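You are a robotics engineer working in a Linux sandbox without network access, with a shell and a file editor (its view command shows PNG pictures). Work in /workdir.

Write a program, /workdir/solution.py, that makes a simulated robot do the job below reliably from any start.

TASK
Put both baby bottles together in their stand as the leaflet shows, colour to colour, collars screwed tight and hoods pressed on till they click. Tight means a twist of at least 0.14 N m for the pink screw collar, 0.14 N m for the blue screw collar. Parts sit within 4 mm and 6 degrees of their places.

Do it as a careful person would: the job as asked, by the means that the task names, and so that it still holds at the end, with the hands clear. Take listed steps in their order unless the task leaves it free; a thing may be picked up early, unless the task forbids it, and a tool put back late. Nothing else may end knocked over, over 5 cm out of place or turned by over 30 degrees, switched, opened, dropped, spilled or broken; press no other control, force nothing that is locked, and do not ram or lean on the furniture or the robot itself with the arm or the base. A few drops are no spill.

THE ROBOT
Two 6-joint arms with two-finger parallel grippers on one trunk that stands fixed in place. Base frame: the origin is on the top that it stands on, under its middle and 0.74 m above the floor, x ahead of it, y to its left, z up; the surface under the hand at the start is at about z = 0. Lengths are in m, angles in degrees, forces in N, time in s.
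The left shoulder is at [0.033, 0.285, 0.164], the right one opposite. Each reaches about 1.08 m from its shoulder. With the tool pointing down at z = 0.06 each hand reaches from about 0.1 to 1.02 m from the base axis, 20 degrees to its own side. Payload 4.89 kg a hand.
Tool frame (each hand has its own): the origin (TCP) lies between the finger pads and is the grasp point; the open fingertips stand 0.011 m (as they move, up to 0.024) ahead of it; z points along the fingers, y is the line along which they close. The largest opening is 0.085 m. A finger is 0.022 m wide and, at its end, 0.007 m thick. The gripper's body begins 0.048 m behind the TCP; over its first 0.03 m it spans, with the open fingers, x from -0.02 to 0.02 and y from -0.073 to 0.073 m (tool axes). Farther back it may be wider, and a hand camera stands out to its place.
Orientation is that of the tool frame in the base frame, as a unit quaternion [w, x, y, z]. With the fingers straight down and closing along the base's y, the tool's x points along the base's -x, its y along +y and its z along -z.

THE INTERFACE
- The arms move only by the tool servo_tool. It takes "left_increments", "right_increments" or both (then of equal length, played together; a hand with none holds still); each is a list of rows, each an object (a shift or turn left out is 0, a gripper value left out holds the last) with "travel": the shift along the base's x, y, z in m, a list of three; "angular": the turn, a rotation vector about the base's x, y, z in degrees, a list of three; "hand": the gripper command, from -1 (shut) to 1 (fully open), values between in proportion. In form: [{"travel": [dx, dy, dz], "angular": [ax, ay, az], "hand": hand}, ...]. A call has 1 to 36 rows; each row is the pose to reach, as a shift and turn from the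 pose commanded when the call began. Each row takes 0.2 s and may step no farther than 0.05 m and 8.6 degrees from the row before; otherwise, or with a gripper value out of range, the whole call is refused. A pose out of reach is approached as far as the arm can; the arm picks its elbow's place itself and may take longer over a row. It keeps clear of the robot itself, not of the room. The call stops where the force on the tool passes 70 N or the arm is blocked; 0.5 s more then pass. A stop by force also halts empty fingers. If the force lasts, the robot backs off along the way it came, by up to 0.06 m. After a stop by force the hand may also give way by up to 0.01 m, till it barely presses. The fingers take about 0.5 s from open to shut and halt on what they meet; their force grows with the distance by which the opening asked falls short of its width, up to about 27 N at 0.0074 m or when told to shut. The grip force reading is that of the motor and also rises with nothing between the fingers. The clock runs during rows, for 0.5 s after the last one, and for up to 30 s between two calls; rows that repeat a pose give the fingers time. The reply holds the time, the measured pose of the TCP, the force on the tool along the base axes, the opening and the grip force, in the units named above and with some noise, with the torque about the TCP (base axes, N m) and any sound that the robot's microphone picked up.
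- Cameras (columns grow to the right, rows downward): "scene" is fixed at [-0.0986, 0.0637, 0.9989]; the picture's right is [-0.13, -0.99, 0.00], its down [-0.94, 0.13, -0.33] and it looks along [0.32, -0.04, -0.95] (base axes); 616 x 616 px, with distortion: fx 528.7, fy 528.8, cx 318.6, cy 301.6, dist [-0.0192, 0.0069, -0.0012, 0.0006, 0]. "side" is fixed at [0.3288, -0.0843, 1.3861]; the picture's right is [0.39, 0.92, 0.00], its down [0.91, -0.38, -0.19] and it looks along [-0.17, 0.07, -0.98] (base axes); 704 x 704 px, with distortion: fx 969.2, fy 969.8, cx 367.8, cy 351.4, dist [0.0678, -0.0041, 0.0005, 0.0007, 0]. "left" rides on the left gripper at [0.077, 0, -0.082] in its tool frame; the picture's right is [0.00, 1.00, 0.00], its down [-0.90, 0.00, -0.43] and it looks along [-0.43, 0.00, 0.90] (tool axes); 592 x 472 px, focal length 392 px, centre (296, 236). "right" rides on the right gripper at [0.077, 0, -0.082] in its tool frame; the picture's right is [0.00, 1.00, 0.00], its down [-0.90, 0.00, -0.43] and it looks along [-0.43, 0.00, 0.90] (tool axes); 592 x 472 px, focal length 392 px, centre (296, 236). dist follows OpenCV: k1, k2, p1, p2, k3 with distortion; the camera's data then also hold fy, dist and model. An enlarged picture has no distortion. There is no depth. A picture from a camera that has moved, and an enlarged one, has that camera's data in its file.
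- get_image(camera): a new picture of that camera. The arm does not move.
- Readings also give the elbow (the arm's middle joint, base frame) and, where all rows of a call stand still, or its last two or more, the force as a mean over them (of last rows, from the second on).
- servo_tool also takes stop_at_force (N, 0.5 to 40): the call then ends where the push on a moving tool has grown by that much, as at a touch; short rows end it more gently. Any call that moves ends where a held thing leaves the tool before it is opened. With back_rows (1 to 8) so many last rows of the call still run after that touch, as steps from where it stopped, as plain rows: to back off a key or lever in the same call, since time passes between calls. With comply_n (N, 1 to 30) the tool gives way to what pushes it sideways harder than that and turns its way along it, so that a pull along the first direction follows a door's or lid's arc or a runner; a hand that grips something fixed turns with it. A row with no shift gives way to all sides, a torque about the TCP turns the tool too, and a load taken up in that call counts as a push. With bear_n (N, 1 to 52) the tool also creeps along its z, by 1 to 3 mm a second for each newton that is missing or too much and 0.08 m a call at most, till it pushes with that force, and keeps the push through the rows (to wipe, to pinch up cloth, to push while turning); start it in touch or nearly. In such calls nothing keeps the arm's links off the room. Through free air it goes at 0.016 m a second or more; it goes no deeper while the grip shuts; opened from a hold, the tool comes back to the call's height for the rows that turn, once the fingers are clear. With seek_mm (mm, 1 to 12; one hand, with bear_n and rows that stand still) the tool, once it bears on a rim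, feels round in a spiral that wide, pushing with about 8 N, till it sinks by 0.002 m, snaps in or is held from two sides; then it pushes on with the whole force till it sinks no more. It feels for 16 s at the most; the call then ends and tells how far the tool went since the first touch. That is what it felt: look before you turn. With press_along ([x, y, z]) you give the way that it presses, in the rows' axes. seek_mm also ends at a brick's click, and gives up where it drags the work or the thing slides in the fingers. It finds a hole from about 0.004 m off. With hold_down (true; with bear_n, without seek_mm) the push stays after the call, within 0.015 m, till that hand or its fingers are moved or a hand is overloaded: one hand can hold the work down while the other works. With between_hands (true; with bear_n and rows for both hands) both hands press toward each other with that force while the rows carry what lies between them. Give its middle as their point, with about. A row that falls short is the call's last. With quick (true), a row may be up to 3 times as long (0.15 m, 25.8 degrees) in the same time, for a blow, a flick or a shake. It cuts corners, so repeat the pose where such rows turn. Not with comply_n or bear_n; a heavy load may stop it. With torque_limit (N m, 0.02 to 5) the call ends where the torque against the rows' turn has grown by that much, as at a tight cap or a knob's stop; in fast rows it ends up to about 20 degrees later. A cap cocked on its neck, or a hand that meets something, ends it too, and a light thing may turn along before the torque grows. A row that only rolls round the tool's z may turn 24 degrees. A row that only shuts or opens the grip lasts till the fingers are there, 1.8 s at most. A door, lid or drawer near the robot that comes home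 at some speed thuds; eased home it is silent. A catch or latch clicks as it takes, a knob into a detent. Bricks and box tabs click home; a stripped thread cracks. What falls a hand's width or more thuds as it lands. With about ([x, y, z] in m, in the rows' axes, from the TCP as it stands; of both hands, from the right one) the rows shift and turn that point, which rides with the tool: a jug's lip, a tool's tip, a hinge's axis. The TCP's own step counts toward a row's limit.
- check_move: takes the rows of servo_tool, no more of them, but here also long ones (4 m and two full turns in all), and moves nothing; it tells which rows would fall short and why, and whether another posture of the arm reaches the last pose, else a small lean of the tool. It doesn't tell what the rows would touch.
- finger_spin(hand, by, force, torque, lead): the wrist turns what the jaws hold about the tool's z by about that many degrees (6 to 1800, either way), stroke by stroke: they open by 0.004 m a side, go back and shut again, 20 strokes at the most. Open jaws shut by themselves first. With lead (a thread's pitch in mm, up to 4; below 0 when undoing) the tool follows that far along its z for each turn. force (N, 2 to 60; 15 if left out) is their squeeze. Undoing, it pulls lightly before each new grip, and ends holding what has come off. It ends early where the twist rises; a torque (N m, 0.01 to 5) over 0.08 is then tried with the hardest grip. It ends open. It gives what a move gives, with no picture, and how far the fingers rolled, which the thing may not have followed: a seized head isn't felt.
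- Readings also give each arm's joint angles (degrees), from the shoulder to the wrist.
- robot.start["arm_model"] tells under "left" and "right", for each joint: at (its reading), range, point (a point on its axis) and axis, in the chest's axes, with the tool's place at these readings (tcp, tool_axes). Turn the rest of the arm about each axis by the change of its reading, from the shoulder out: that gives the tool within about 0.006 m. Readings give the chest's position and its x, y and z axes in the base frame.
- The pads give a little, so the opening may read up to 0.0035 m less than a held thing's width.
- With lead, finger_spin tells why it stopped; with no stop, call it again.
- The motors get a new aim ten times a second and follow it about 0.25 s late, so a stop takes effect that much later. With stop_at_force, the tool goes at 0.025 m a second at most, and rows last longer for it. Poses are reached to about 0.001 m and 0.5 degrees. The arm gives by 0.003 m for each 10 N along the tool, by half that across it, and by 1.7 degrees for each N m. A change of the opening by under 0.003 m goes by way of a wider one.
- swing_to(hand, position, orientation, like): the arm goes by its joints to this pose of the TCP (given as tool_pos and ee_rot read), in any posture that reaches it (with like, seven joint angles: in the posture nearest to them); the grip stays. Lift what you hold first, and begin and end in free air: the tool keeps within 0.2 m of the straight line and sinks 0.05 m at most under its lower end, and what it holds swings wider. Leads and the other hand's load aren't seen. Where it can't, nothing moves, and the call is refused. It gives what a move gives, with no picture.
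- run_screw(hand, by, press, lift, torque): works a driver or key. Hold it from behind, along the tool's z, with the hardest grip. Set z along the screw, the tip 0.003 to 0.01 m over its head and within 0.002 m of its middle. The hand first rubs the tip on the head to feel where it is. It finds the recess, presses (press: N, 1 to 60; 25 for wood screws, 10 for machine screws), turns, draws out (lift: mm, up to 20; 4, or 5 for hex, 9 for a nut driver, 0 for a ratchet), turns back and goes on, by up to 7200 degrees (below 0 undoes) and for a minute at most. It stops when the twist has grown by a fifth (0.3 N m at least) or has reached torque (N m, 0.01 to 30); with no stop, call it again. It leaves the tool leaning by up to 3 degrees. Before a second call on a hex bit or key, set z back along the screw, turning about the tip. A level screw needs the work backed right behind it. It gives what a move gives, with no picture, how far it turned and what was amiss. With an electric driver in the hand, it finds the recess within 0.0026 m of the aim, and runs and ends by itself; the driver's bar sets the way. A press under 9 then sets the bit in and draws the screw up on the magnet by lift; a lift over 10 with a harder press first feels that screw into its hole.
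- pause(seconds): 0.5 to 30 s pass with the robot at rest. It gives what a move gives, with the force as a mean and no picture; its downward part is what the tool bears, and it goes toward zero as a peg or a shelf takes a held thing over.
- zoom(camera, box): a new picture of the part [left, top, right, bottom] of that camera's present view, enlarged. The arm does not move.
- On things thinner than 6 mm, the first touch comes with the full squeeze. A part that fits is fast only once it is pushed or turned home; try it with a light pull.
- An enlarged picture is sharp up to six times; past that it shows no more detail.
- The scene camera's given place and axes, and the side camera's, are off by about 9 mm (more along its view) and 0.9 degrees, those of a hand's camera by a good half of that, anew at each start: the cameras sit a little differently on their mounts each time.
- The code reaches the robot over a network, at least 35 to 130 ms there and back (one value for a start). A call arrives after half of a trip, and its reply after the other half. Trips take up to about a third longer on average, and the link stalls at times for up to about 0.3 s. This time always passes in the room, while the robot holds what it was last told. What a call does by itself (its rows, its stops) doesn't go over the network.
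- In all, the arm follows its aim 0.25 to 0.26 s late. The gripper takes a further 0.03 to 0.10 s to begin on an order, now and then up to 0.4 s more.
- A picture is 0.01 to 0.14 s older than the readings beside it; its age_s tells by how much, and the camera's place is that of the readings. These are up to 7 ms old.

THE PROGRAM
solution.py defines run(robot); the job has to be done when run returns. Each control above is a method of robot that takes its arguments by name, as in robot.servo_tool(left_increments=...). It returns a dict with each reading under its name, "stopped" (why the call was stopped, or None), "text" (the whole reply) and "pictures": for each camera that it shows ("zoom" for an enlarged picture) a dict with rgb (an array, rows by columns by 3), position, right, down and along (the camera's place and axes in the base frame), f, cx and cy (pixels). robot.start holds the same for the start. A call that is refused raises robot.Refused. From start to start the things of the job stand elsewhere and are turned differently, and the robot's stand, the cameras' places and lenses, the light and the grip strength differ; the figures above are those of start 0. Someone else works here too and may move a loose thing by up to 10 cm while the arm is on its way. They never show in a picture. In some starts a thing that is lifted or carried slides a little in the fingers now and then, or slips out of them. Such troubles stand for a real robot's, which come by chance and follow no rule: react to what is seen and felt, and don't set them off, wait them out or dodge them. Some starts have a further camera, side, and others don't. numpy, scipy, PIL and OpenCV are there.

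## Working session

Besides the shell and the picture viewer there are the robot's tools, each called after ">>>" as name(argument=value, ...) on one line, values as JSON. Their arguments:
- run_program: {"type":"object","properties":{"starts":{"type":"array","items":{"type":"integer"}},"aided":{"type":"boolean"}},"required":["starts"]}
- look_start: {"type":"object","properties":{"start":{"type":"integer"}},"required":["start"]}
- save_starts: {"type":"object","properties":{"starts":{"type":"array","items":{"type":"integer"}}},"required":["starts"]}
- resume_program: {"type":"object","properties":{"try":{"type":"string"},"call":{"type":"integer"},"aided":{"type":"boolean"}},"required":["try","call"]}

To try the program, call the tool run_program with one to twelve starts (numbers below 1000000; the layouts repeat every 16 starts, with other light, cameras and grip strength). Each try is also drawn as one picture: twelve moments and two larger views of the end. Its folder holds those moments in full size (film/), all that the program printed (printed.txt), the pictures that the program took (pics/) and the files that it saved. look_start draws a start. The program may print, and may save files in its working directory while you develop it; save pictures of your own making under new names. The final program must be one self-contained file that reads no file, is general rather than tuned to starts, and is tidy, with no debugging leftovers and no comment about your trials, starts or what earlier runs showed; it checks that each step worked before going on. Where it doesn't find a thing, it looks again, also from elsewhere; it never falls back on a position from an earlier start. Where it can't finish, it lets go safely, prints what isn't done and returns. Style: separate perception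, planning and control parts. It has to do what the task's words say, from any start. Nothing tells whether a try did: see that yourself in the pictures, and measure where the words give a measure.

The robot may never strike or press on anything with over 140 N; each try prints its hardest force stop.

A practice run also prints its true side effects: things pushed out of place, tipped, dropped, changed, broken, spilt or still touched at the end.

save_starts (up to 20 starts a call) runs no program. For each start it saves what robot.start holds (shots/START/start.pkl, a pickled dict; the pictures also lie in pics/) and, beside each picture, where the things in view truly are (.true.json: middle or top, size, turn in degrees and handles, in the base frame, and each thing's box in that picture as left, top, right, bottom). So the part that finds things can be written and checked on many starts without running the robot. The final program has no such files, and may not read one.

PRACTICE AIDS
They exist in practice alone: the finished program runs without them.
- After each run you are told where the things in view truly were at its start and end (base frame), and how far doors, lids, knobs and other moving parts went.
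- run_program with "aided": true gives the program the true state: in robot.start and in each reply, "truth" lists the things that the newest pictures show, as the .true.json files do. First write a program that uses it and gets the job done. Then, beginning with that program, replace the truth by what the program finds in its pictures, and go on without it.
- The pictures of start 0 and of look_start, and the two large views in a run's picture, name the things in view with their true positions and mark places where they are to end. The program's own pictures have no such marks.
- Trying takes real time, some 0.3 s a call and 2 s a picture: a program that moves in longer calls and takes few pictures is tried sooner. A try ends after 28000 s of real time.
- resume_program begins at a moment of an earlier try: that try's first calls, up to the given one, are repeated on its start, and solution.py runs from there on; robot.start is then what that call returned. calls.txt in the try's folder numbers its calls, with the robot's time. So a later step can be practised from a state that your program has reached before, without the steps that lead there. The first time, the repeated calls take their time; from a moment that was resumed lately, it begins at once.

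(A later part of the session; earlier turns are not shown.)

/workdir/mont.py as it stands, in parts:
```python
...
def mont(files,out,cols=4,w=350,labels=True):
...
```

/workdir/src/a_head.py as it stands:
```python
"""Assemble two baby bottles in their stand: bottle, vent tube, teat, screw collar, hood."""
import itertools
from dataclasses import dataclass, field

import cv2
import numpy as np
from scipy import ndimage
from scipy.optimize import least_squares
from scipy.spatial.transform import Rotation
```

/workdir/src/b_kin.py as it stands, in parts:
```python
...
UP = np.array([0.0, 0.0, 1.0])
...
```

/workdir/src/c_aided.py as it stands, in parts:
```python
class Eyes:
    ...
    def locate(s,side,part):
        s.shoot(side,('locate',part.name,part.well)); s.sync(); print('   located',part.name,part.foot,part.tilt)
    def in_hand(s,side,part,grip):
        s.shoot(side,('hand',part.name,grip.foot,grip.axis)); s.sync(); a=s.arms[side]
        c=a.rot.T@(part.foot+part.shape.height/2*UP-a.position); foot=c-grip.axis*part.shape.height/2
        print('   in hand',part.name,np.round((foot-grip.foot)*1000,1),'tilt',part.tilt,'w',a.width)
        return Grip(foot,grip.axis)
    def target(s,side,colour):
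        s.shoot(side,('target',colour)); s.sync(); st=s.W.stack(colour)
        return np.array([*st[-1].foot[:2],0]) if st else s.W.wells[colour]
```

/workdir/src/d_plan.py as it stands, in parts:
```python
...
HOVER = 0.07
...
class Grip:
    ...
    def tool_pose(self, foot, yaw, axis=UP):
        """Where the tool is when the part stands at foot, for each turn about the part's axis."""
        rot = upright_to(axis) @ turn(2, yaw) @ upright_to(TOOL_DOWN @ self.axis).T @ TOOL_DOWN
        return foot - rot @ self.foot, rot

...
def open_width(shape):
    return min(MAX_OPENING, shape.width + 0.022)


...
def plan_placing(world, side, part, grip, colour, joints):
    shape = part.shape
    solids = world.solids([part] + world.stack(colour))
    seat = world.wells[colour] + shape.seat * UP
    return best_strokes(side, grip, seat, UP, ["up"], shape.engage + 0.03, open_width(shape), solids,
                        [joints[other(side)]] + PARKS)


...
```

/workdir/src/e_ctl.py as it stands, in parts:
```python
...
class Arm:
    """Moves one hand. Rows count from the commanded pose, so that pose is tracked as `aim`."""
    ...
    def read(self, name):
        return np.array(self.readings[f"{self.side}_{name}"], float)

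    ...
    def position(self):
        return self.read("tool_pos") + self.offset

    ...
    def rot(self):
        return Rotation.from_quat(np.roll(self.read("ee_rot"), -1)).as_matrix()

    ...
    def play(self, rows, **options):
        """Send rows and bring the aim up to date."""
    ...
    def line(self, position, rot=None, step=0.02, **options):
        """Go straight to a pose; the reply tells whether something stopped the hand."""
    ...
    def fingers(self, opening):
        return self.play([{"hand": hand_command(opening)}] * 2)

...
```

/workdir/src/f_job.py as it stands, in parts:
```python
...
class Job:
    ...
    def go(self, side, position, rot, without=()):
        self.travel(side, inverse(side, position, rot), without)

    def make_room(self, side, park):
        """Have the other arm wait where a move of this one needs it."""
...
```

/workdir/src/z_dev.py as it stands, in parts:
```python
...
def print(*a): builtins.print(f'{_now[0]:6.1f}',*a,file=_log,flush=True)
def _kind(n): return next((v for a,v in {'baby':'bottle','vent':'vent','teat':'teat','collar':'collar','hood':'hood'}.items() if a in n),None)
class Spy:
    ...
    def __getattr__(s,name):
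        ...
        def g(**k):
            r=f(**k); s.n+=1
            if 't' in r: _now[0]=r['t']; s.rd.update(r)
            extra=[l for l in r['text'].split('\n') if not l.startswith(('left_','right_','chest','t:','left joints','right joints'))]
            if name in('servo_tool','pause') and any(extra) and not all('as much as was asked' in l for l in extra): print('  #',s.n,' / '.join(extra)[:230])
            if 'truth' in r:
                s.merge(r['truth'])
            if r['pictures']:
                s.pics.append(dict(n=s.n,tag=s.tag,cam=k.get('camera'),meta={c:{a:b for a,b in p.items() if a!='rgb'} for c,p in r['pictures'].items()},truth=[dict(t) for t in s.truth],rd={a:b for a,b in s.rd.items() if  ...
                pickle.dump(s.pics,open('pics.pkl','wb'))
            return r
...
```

```bash
cd /workdir && cat truth.py tw.py geo.py mont.py build.sh mkcore.sh last.sh; ls runs; ls runs/015_start1 runs/015_start1/pics | head -80; grep -v "head pan" runs/015_start1/log.txt | cut -c1-220 | tail -50
```

```text
import json,glob,pickle,numpy as np
def things(s):
    out=[]
    for f in glob.glob(f'/workdir/shots/{s}/pics/*.true.json'):
        for t in json.load(open(f))['things']:
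            if not any(o['name']==t['name'] and o['centre']==t['centre'] for o in out): out.append(t)
    return out
def start(s): return pickle.load(open(f'/workdir/shots/{s}/start.pkl','rb'))
from core import *
from truth import *
def true_world(T):
    W=World()
    for t in T:
        n=t['name']; c=np.array(t['centre'],float); y=np.radians(t['yaw'])
        if n=='bottle stand':
            d=np.array([np.cos(y),np.sin(y),0])*0.058; c[2]=0; W.wells={'pink':c-d,'blue':c+d}
        elif n=='leaflet':
            y+=np.pi/2; W.leaflet=np.array([c[0]-0.0965*np.cos(y),c[1]-0.0965*np.sin(y),y])
        elif n=='draining rack': W.rack=np.array([c[0],c[1],y])
        else:
            kind={'baby':'bottle','vent':'vent','teat':'teat','collar':'collar','hood':'hood'}
            k=next(v for a,v in kind.items() if a in n)
            col=n.split()[0] if k!='teat' else 'yellow'
            W.parts.append(Part(k,col,np.array([c[0],c[1],t['foot_top_z'][0]])))
    return W
def layout(s):
    T=things(s)
    if len(T)<13: T=things(s+16)
    return true_world(T)
import numpy as np, cv2
def proj(p,P):
    P=np.atleast_2d(P)-np.array(p['position'])
    M=np.array([p['right'],p['down'],p['along']])
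    c=P@M.T
    x=c[:,0]/c[:,2]; y=c[:,1]/c[:,2]
    if 'dist' in p:
        k1,k2,p1,p2,k3=p['dist']; r2=x*x+y*y; g=1+k1*r2+k2*r2*r2+k3*r2**3
        x,y=x*g+2*p1*x*y+p2*(r2+2*x*x),y*g+p1*(r2+2*y*y)+2*p2*x*y
    return np.c_[p['cx']+p['f']*x,p['cy']+p.get('fy',p['f'])*y]
def ray(p,uv):
    uv=np.atleast_2d(np.array(uv,float))
    K=np.array([[p['f'],0,p['cx']],[0,p.get('fy',p['f']),p['cy']],[0,0,1]])
    n=cv2.undistortPoints(uv[:,None],K,np.array(p.get('dist',[0]*5),float))[:,0]
    d=np.c_[n,np.ones(len(n))]@np.array([p['right'],p['down'],p['along']])
    return d/np.linalg.norm(d,axis=1)[:,None]
def onz(p,uv,z):
    d=ray(p,uv); o=np.array(p['position']); return o+d*((z-o[2])/d[:,2])[:,None]
def ony(p,uv,y):
    d=ray(p,uv); o=np.array(p['position']); return o+d*((y-o[1])/d[:,1])[:,None]
import cv2,sys,numpy as np
def mont(files,out,cols=4,w=350,labels=True):
    ims=[]
    for f in files:
        im=cv2.imread(f) if isinstance(f,str) else f
        h=int(im.shape[0]*w/im.shape[1]); im=cv2.resize(im,(w,h),interpolation=cv2.INTER_AREA if im.shape[1]>w else cv2.INTER_CUBIC)
        if labels and isinstance(f,str): cv2.putText(im,f.split('/')[-1][:-4],(3,14),0,0.45,(0,0,255),1)
        ims.append(im)
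    H=max(i.shape[0] for i in ims)
    ims=[np.pad(i,((0,H-i.shape[0]),(0,0),(0,0))) for i in ims]
    while len(ims)%cols: ims.append(np.zeros_like(ims[0]))
    cv2.imwrite(out,np.vstack([np.hstack(ims[i:i+cols]) for i in range(0,len(ims),cols)]))
if __name__=='__main__':
    mont(sys.argv[4:],sys.argv[1],int(sys.argv[2]),int(sys.argv[3]))
#!/bin/bash
# usage: build.sh files...  -> solution.py
cd /workdir; cat "$@" > solution.py; python3 -m py_compile solution.py
cd /workdir; cat src/a_head.py src/b_kin.py src/b2_parts.py src/d_plan.py src/e_ctl.py > core.py
#!/bin/bash
ls -d /workdir/runs/* | sort | tail -${1:-1} | head -1
002_start4
003_start10
004_start14
005_start14
006_start14
007_start14
008_start14
009_start14
010_start14
011_start14
012_start14
014_start2
015_start1
runs/015_start1:
calls.txt
film
film.png
log.txt
pics
pics.pkl
printed.txt
solution.py

runs/015_start1/pics:
000_left.json
000_left.png
000_right.json
000_right.png
000_scene.json
000_scene.png
000_side.json
000_side.png
007_left.json
007_left.png
010_left.json
010_left.png
012_left.json
012_left.png
016_left.json
016_left.png
020_right.json
020_right.png
023_right.json
023_right.png
025_right.json
025_right.png
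029_right.json
029_right.png
034_right.json
034_right.png
042_right.json
042_right.png
044_right.json
044_right.png
051_right.json
051_right.png
055_left.json
055_left.png
062_left.json
062_left.png
066_left.json
066_left.png
073_left.json
073_left.png
077_left.json
077_left.png
084_left.json
084_left.png
086_left.json
086_left.png
092_left.json
092_left.png
096_left.json
096_left.png
103_left.json
103_left.png
105_left.json
105_left.png
111_left.json
111_left.png
116_left.json
116_left.png
123_left.json
123_left.png
127_left.json
127_left.png
132_left.json
132_left.png
136_left.json
136_left.png
142_left.json
142_left.png
146_left.json
  48.7 take pink bottle [ 0.238 -0.247  0.   ] right 50.0 [ 0.  0. -1.] [0. 0. 1.] 0.019664118604200188
  53.6    located pink bottle [ 0.238 -0.247  0.   ] 0
  61.6    in hand pink bottle [-0.7  0.3  0.2] tilt 0 w 0.0575
  64.3    in hand pink bottle [-0.   0.1 -0.1] tilt 1 w 0.0575
  68.4 put pink bottle off by [ 0.0013 -0.0002  0.0004] None stopped in row 11 (right hand): the force on the tool changed by as much as was asked; the commanded pose now lies on the row's line, as far along as the tool 
  71.1    located pink bottle [ 0.187 -0.016  0.01 ] 0
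  71.1 take blue bottle [0.2  0.15 0.  ] left -70.0 [ 0.  0. -1.] [0. 0. 1.] 0.017897445079753938
  76.8    located blue bottle [0.2  0.15 0.  ] 0
  85.0    in hand blue bottle [ 0.5 -0.   0.9] tilt 0 w 0.0571
  92.8    in hand blue bottle [-0.1  0.7 -0.4] tilt 1 w 0.0571
  96.9 put blue bottle off by [ 0.0007 -0.0005  0.0004] None stopped in row 11 (left hand): the force on the tool changed by as much as was asked; the commanded pose now lies on the row's line, as far along as the tool g
  99.6    located blue bottle [ 0.131 -0.117  0.01 ] 0
  99.6 take green vent [0.313 0.212 0.016] left -20.0 [ 0.  0. -1.] [0. 0. 1.] 0.017717513796966483
 105.1    located green vent [0.313 0.212 0.016] 0
 112.9    in hand green vent [0.1 0.3 0.5] tilt 0 w 0.0167
 115.5    in hand green vent [-0.2  0.1  0.1] tilt 1 w 0.0167
 121.7 put green vent off by [-0.0003 -0.0011 -0.0002] None stopped in row 22 (left hand): the force on the tool changed by as much as was asked; the commanded pose now lies on the row's line, as far along as the tool go
 124.5    located green vent [ 0.186 -0.017  0.064] 0
 124.5 take green vent [0.298 0.287 0.016] left 0.0 [ 0.  0. -1.] [0. 0. 1.] 0.017756646430648858
 129.1    located green vent [0.298 0.287 0.016] 0
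 137.2    in hand green vent [ 0.5 -0.1  0.2] tilt 0 w 0.0164
 140.9    in hand green vent [-0.   1.   0.2] tilt 0 w 0.0164
 147.2 put green vent off by [-0.0005  0.0005  0.0002] None stopped in row 23 (left hand): the force on the tool changed by as much as was asked; the commanded pose now lies on the row's line, as far along as the tool go
 149.9    located green vent [ 0.13  -0.117  0.064] 0
 149.9 take yellow teat [0.151  0.278  0.0005] left 130.0 [-0.342   0.     -0.9397] [0. 0. 1.] 0.014953279934010483
 160.3    located yellow teat [0.151  0.278  0.0005] 0
 167.8    in hand yellow teat [-1.5  0.3 -0.2] tilt 2 w 0.0347
 175.6    in hand yellow teat [ 0.7 -0.2  0.7] tilt 2 w 0.0347
 179.1 put yellow teat off by [ 0.0002  0.0005 -0.0003] None stopped in row 9 (left hand): the force on the tool changed by as much as was asked; the commanded pose now lies on the row's line, as far along as the tool go
 181.8    located yellow teat [ 0.186  -0.016   0.1345] 0
 181.8 take yellow teat [0.079  0.304  0.0005] left 90.0 [-0.5    0.    -0.866] [-0.    -0.5    0.866] 0.011890646598909501
 189.9    located yellow teat [0.079  0.304  0.0005] 0
 198.1    in hand yellow teat [-0.7 -0.9 -0.1] tilt 2 w 0.035
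 205.8    in hand yellow teat [0.3 0.2 0.7] tilt 2 w 0.0345
 208.7 put yellow teat off by [-0.0011 -0.0012  0.0101] None stopped in row 6 (left hand): the force on the tool changed by as much as was asked; the commanded pose now lies on the row's line, as far along as the tool go
 208.7 FAILED Traceback (most recent call last):
  File "solution.py", line 927, in run
    try: Job(spy).run()
         ~~~~~~~~~~~~^^
  File "solution.py", line 880, in run
    self.fit(kind, colour)
    ~~~~~~~~^^^^^^^^^^^^^^
  File "solution.py", line 809, in fit
    self.put(side, part, grip, colour)
    ~~~~~~~~^^^^^^^^^^^^^^^^^^^^^^^^^^
  File "solution.py", line 798, in put
    raise Trouble(f"the {part.name} did not go home")
<run_path>.Trouble: the yellow teat did not go home

 208.7 real 241.9183304309845 cpu 9.656496744
```

View /workdir/start0/pics/000_scene.png

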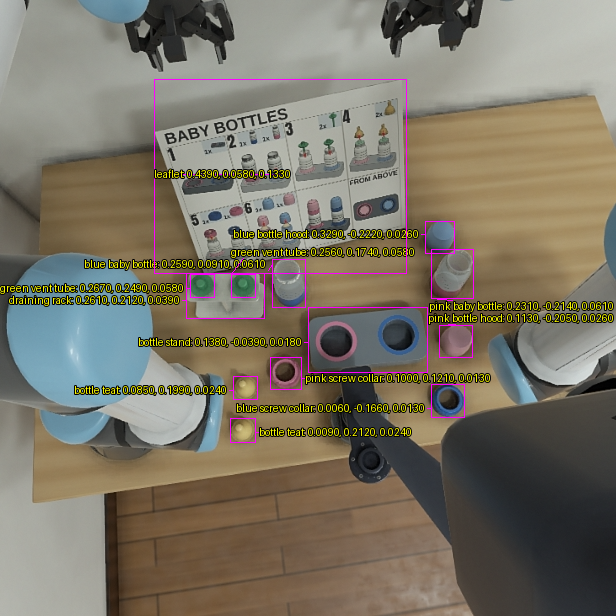

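```bash
cd /workdir && tail -22 runs/015_start1/calls.txt | cut -c1-200; ls runs/015_start1/pics | tail -32 | grep png; sed -i "s/if not l.startswith(('left_','right_','chest','t:','left joints','right joints'))/if not l.startswith(('left_','right_','chest','t:','left joints','right joints','head pan'))/" src/z_dev.py; grep -c "head pan" src/z_dev.py
```

```text
104 179.1 s servo_tool
105 180.3 s servo_tool
106 181.8 s servo_tool
107 181.9 s get_image
108 184.4 s servo_tool
109 189.9 s servo_tool
110 189.9 s get_image
111 191.1 s servo_tool
112 193.9 s servo_tool
113 195.5 s servo_tool
114 196.5 s servo_tool
115 198.1 s servo_tool
116 198.1 s get_image
117 202.2 s servo_tool
118 205.8 s servo_tool
119 205.8 s get_image
120 207.0 s servo_tool
121 208.7 s servo_tool
122 208.8 s get_image
123 208.8 s get_image
124 208.9 s get_image
125 209.0 s get_image
092_left.png
096_left.png
103_left.png
105_left.png
111_left.png
116_left.png
123_left.png
127_left.png
132_left.png
136_left.png
142_left.png
146_left.png
149_scene.png
150_side.png
151_left.png
152_right.png
1
```

```bash
cd /workdir && python3 - <<'E'
import cv2,numpy as np
from mont import mont
d='runs/015_start1/pics/'
a=cv2.imread(d+'146_left.png'); b=cv2.imread(d+'151_left.png'); c=cv2.imread(d+'142_left.png'); e=cv2.imread(d+'111_left.png')
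mont([e,c,a,b],'view/m.png',2,592)
E
```

```text
(no output)
```

View /workdir/view/m.png

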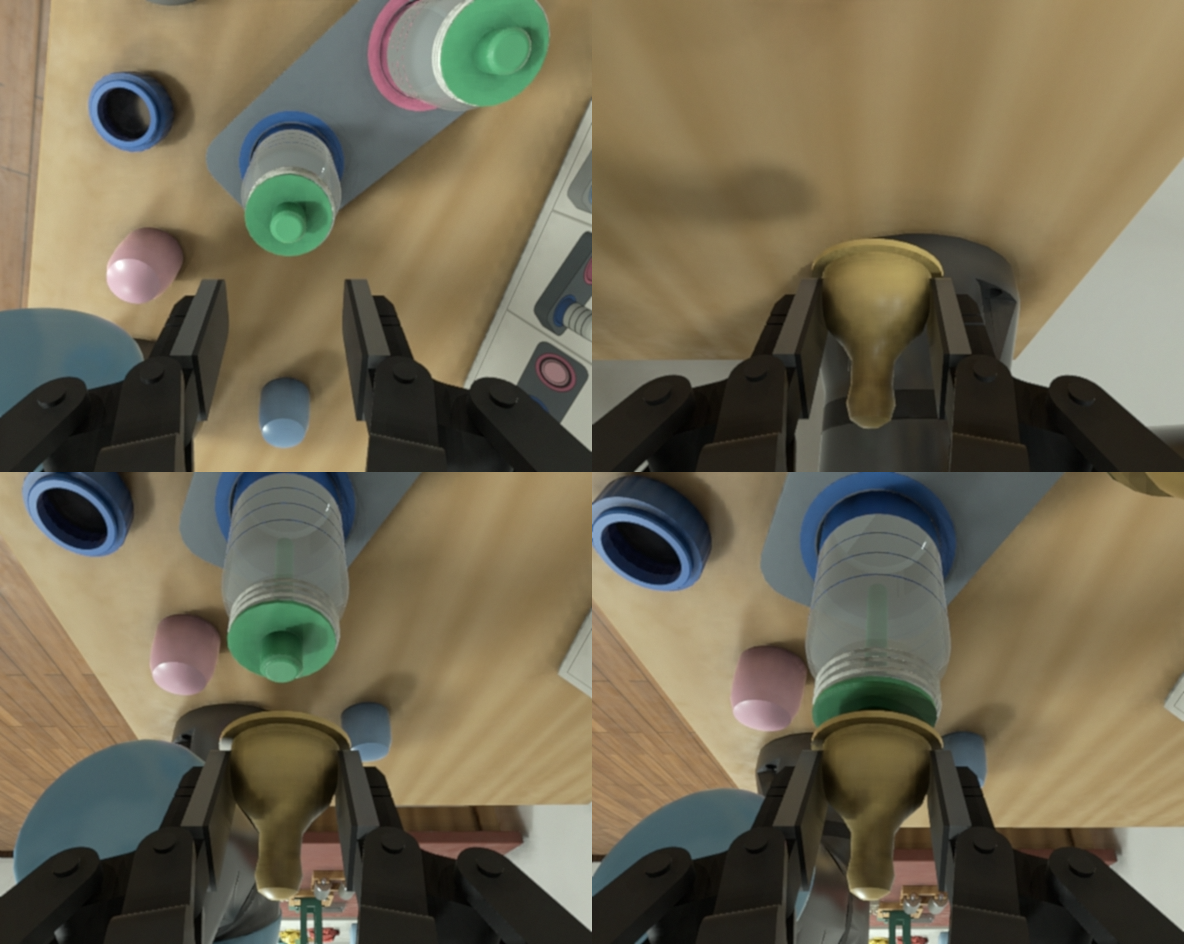

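```bash
cd /workdir && cat > src/x9.py <<'E'
class Job:
    def __init__(s,robot): s.r=robot; s.rd=dict(robot.start); s.a=Arm(robot,'left',s.rd)
    def truth(s):
        r=s.r.get_image(camera='left')
        return [(t['name'][:9],t['centre'],t['tilt']) for t in r['truth'] if _kind(t['name']) in('teat','vent','bottle') and np.hypot(t['centre'][0]-0.13,t['centre'][1]+0.117)<0.03]
    def run(s):
        a=s.a; p0=a.position.copy(); rot=a.rot.copy(); print(p0,s.truth())
        for dx,dy in [(0,0),(1,0),(2,0),(3,0),(5,0),(-1,0),(-2,0),(-3,0),(-5,0),(0,1),(0,2),(0,3),(0,5),(0,-1),(0,-2),(0,-3),(0,-5),(0,0)]:
            o=np.array([dx,dy,0])*1e-3
            a.line(p0+o-0.004*UP,rot); r=a.line(p0+o-0.030*UP,rot,step=0.004,stop_at_force=4)
            print(dx,dy,np.round((a.position-p0)*1000,1),a.read('wrist_force'),a.width,s.truth() if abs(dx)+abs(dy) in(0,5) else '')
            a.line(p0+o-0.004*UP,rot)
E
./build.sh src/a_head.py src/b_kin.py src/b2_parts.py src/d_plan.py src/e_ctl.py src/x9.py src/z_dev.py
```

```text
(no output)
```

>>> resume_program(try="015_start1", call=120, aided=true)

```text
start 1: the program ran to its end; ended at 274 s after 61 calls; force stops 0; side effects: feed teat pink is still touched; picture: runs/016_start1/film.png
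truly, at the start (base frame, m): bottle stand middle [0.158, -0.066, 0.018], turned -119.0 degrees; pink baby bottle middle [0.238, -0.247, 0.061], turned -64.0 degrees; green vent tube middle [0.298, 0.287, 0.058], turned -78.0 degrees; bottle teat middle [0.079, 0.304, 0.024], turned -76.0 degrees; blue baby bottle middle [0.2, 0.15, 0.061], turned -61.0 degrees; green vent tube middle [0.313, 0.212, 0.058], turned -78.0 degrees; bottle teat middle [0.151, 0.278, 0.024], turned -66.0 degrees; pink screw collar middle [0.106, 0.176, 0.013], turned -78.0 degrees; pink bottle hood middle [0.041, -0.246, 0.026], turned -80.0 degrees; blue screw collar middle [0.006, -0.125, 0.013], turned -117.0 degrees; blue bottle hood middle [0.211, -0.372, 0.026], turned -114.0 degrees; draining rack middle [0.305, 0.249, 0.039], turned -78.0 degrees; leaflet middle [0.438, -0.068, 0.133], turned -79.0 degrees
truly, at the end (base frame, m): bottle stand middle [0.158, -0.066, 0.018], turned -119.0 degrees; pink baby bottle middle [0.187, -0.016, 0.071], turned -62.0 degrees; green vent tube middle [0.298, 0.287, 0.058], turned -78.0 degrees; bottle teat middle [0.132, -0.119, 0.175], turned 105.0 degrees; blue baby bottle middle [0.129, -0.117, 0.071], turned -69.0 degrees; green vent tube middle [0.313, 0.212, 0.058], turned -78.0 degrees; bottle teat middle [0.189, -0.021, 0.156], turned 93.0 degrees; pink screw collar middle [0.106, 0.176, 0.013], turned -78.0 degrees; pink bottle hood middle [0.041, -0.246, 0.026], turned -80.0 degrees; blue screw collar middle [0.006, -0.125, 0.013], turned -117.0 degrees; blue bottle hood middle [0.211, -0.372, 0.026], turned -114.0 degrees; leaflet middle [0.438, -0.068, 0.133], turned -79.0 degrees; draining rack middle [0.305, 0.249, 0.039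], turned -78.0 degrees
```

```bash
cd /workdir && cut -c1-260 $(./last.sh)/log.txt
```

```text
   0.0 [ 0.1326 -0.1087  0.2043] [('bottle te', [0.133, -0.119, 0.178], 0), ('blue baby', [0.129, -0.116, 0.071], 0)]
 206.7 0 0 [ -0.6   0.1 -22. ] [-0.1 -0.2  0.4] 0.0125 [('bottle te', [0.132, -0.119, 0.156], 0), ('blue baby', [0.129, -0.116, 0.071], 0)]
 210.6 1 0 [  0.8   0.7 -22.1] [0.1 0.3 1.2] 0.0125 
 214.4 2 0 [  2.1  -1.1 -22.1] [ 0.2 -0.5  0.3] 0.0125 
 218.3 3 0 [  3.5   0.5 -22.1] [-0.7  0.   1.6] 0.0125 
 222.2 5 0 [  4.1   0.4 -22. ] [ 0.3 -0.3  0.8] 0.0125 [('bottle te', [0.137, -0.119, 0.156], 0), ('blue baby', [0.129, -0.116, 0.071], 0)]
 226.1 -1 0 [ -1.4  -1.6 -22. ] [0.4 0.9 0.1] 0.0125 
 229.9 -2 0 [ -2.    0.9 -21.8] [0.2 0.4 0.3] 0.0125 
 233.9 -3 0 [ -2.7   0.1 -22.1] [0.5 0.2 0.7] 0.0125 
 237.7 -5 0 [ -5.3   0.7 -22.2] [-0.9 -0.1  1.3] 0.0125 [('bottle te', [0.128, -0.119, 0.156], 0), ('blue baby', [0.129, -0.117, 0.071], 0)]
 241.7 0 1 [  0.8   0.3 -21.9] [0.5 0.5 0.3] 0.0125 
 245.5 0 2 [ -0.2   1.8 -22. ] [0.  0.2 1.4] 0.0125 
 249.3 0 3 [ -0.5   3.4 -21.8] [0.3 0.3 0.4] 0.0125 
 253.1 0 5 [  0.5   5.2 -21.9] [-0.5  0.3  1. ] 0.0125 [('bottle te', [0.133, -0.114, 0.156], 1), ('blue baby', [0.129, -0.117, 0.071], 0)]
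 257.1 0 -1 [ -0.4  -0.6 -22.1] [-0.4  0.  -0.1] 0.0125 
 260.9 0 -2 [  0.4  -2.5 -21.8] [0.  0.1 1.4] 0.0125 
 264.8 0 -3 [ -0.3  -2.9 -21.8] [0.5 0.6 1.2] 0.0125 
 268.6 0 -5 [  0.6  -4.4 -21.9] [ 1.  -0.3  0.3] 0.0125 [('bottle te', [0.133, -0.124, 0.156], 1), ('blue baby', [0.129, -0.117, 0.071], 0)]
 272.5 0 0 [  0.6  -0.6 -22. ] [-0.2 -0.4  1.1] 0.0125 [('bottle te', [0.133, -0.12, 0.156], 1), ('blue baby', [0.129, -0.117, 0.071], 0)]
 273.5 real 126.57145524024963 cpu 0.907630497
```

```bash
cd /workdir && head -5 runs/016_start1/calls.txt; paste <(cut -c1-40 runs/015_start1/calls.txt) <(cut -c1-40 runs/016_start1/calls.txt) | sed -n '1,122p' | awk 'NR%4==0'; cat runs/016_start1/printed.txt | head
```

```text
1 1.2 s servo_tool
2 2.2 s servo_tool
3 4.3 s servo_tool
4 6.5 s servo_tool
5 9.5 s servo_tool
4 6.5 s servo_tool	4 6.5 s servo_tool
8 13.8 s get_image	8 13.8 s get_image
12 23.4 s servo_tool	12 23.3 s servo_tool
16 31.6 s get_image	16 31.5 s get_image
20 37.9 s get_image	20 37.8 s get_image
24 48.7 s servo_tool	24 48.5 s servo_tool
28 54.9 s servo_tool	28 54.7 s servo_tool
32 61.6 s servo_tool	32 61.6 s servo_tool
36 65.5 s servo_tool	36 65.5 s servo_tool
40 71.1 s get_image	40 69.7 s get_image
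44 78.0 s servo_tool	44 76.6 s servo_tool
48 85.0 s servo_tool	48 83.5 s servo_tool
52 92.9 s get_image	52 91.3 s get_image
56 99.6 s servo_tool	56 96.8 s servo_tool
60 105.1 s get_image	60 102.4 s get_image
64 111.2 s servo_tool	64 108.5 s servo_tool
68 115.5 s get_image	68 112.9 s get_image
72 124.5 s servo_tool	72 121.9 s servo_tool
76 129.1 s get_image	76 126.6 s get_image
80 135.4 s servo_tool	80 132.7 s servo_tool
84 141.0 s get_image	84 138.2 s get_image
88 149.9 s servo_tool	88 147.2 s servo_tool
92 160.3 s servo_tool	92 157.6 s servo_tool
96 165.3 s servo_tool	96 162.7 s servo_tool
100 172.0 s servo_tool	100 169.2 s servo_tool
104 179.1 s servo_tool	104 175.9 s servo_tool
108 184.4 s servo_tool	108 181.4 s servo_tool
112 193.9 s servo_tool	112 190.9 s servo_tool
116 198.1 s get_image	116 194.8 s get_image
120 207.0 s servo_tool	120 203.6 s servo_tool
```

View /workdir/runs/016_start1/film.png

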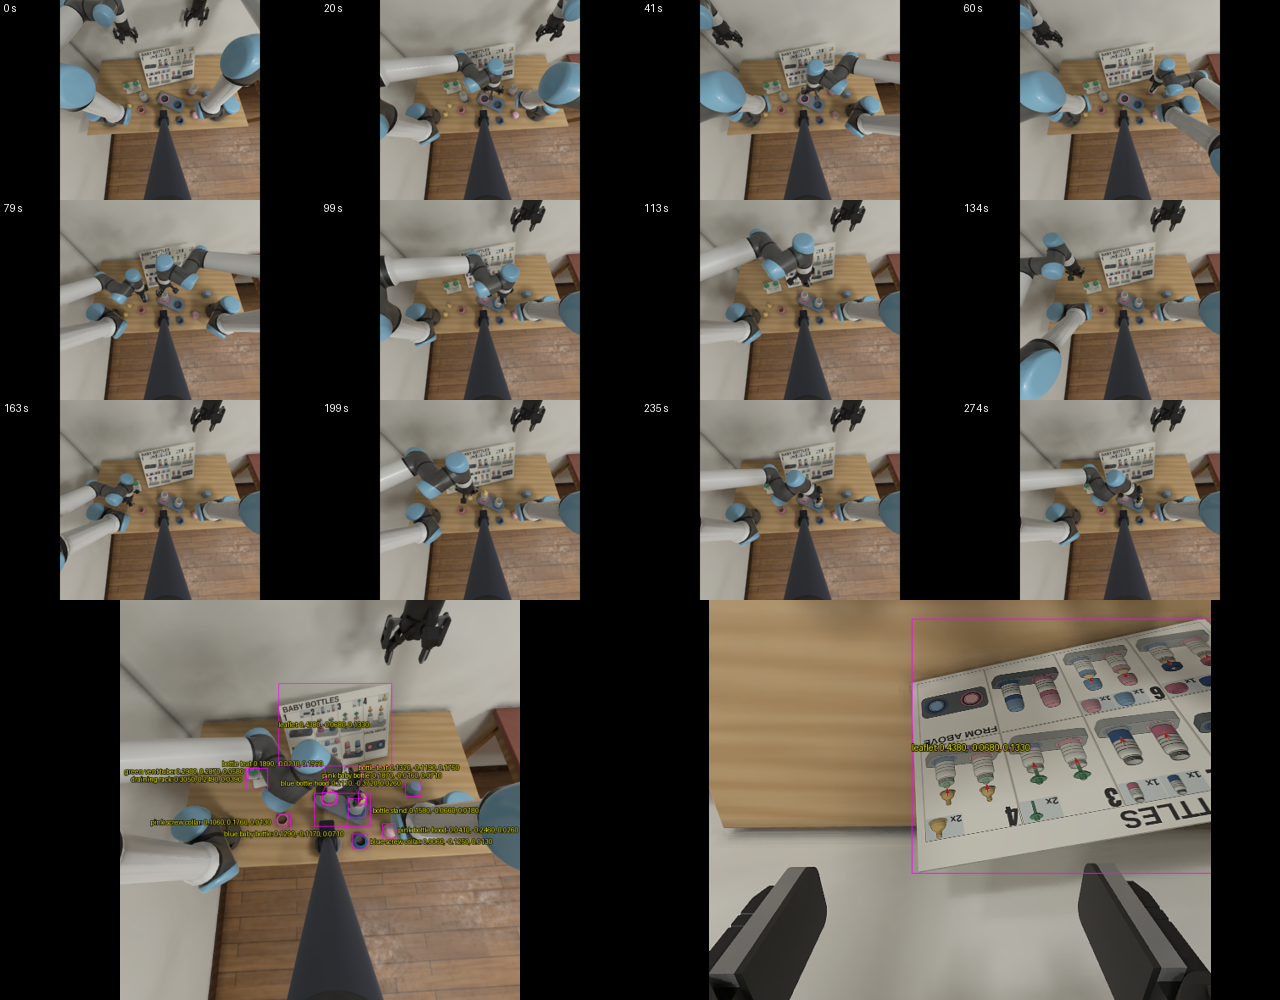

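```bash
cd /workdir && cat > src/x10.py <<'E'


def _put(self, side, part, grip, colour):
    arm, shape = self.arms[side], part.shape
    move = plan_placing(self.world, side, part, grip, colour, self.joints)[0]
    self.make_room(side, move.park)
    position, rot = grip.tool_pose(self.world.wells[colour] + shape.seat * UP, move.yaw)
    self.go(side, position + (shape.engage + 0.035) * UP, rot)
    grip = self.eyes.in_hand(side, part, grip)
    centre = self.eyes.target(side, colour)
    position, rot = grip.tool_pose(centre + shape.seat * UP, move.yaw)
    top = {'bottle':0.031,'vent':0.014,'teat':0.018,'collar':0.016,'hood':0.02}[part.kind]
    arm.line(position + (shape.engage + 0.01) * UP, rot)
    arm.line(position + top * UP, rot, step=0.004, stop_at_force=3)
    def rel(): return np.round((arm.position-position)*1000,1)
    if colour=='pink' and part.kind!='hood':
        for d in ((1,0),(0,1),(-1,0),(0,-1)):
            for k in (1,2,3,4,6):
                o=np.array([*d,0])*k*1e-3
                arm.line(position+o+top*UP,rot)
                r=arm.line(position+o-0.004*UP,rot,step=0.004,stop_at_force=3)
                z=rel(); print(part.kind,d,k,z,arm.read('wrist_force'),arm.width)
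                arm.line(np.array([*arm.aim[:2],position[2]+top]),rot)
                if z[2]>3: break
        self.eyes.in_hand(side, part, grip); self.eyes.target(side, colour)
    for attempt in range(6):
        o=np.array([0.003,0,0])*(colour=='blue' and attempt==0)
        arm.line(position+o+top*UP,rot)
        reply = arm.line(position+o - 0.006 * UP, rot, step=0.004, stop_at_force=3)
        print("put", part.name, "off by", rel(), reply.get("heard"))
        if arm.position[2]-position[2]>0.003:
            reply=arm.play([{}]*4,bear_n=6,press_along=[0,0,-1])
            print('  bear',rel(),arm.read('wrist_force'),arm.read('torque'),reply.get('heard'))
        if arm.position[2]-position[2]>0.003:
            reply=arm.play([{}]*2,bear_n=8,seek_mm=5,press_along=[0,0,-1])
            print('  seek',rel(),arm.read('wrist_force'),arm.read('torque'),reply.get('heard'))
            self.eyes.in_hand(side, part, grip)
        if arm.position[2]-position[2]<0.003: break
        arm.line(np.array([*arm.aim[:2],position[2]+top]),rot)
        grip = self.eyes.in_hand(side, part, grip)
        centre = self.eyes.target(side, colour)
        position, rot = grip.tool_pose(centre + shape.seat * UP, move.yaw)
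    arm.fingers(open_width(shape))
    del self.loads[side]
    part.foot, part.axis, part.well = centre + shape.seat * UP, UP.copy(), colour
    arm.line(arm.aim + HOVER * UP)
    self.eyes.locate(side, part)
Job.put=_put
E
./build.sh src/a_head.py src/b_kin.py src/b2_parts.py src/c_aided.py src/d_plan.py src/e_ctl.py src/f_job.py src/x10.py src/z_dev.py
```

```text
(no output)
```

>>> run_program(starts=[3], aided=true)

```text
start 3: the program ran to its end; ended at 923 s after 533 calls; force stops 0; side effects: none; picture: runs/017_start3/film.png
truly, at the start (base frame, m): bottle stand middle [0.19, -0.054, 0.018], turned -104.0 degrees; pink baby bottle middle [0.29, -0.265, 0.061], turned -93.0 degrees; green vent tube middle [0.231, 0.318, 0.058], turned -78.0 degrees; bottle teat middle [0.006, 0.288, 0.024], turned -111.0 degrees; blue baby bottle middle [0.138, 0.156, 0.061], turned -95.0 degrees; green vent tube middle [0.247, 0.243, 0.058], turned -78.0 degrees; bottle teat middle [0.11, 0.253, 0.024], turned -63.0 degrees; pink screw collar middle [0.003, 0.107, 0.013], turned -77.0 degrees; pink bottle hood middle [0.156, -0.228, 0.026], turned -120.0 degrees; blue screw collar middle [0.022, -0.104, 0.013], turned -57.0 degrees; blue bottle hood middle [0.22, -0.394, 0.026], turned -123.0 degrees; leaflet middle [0.469, -0.161, 0.133], turned -99.0 degrees
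truly, at the end (base frame, m): bottle stand middle [0.189, -0.055, 0.018], turned -103.0 degrees; pink baby bottle middle [0.201, 0.002, 0.071], turned -56.0 degrees; green vent tube middle [0.176, -0.111, 0.106], turned -98.0 degrees; blue baby bottle middle [0.176, -0.111, 0.071], turned -107.0 degrees; green vent tube middle [0.201, 0.002, 0.106], turned -124.0 degrees; bottle teat middle [0.201, 0.002, 0.158], turned -26.0 degrees; pink screw collar middle [0.201, 0.002, 0.132], turned -66.0 degrees; pink bottle hood middle [0.201, 0.002, 0.166], turned -174.0 degrees; blue screw collar middle [0.176, -0.111, 0.132], turned -54.0 degrees; blue bottle hood middle [0.176, -0.111, 0.166], turned -54.0 degrees; leaflet middle [0.483, -0.16, 0.133], turned -97.0 degrees; draining rack middle [0.239, 0.281, 0.039], turned -78.0 degrees
```

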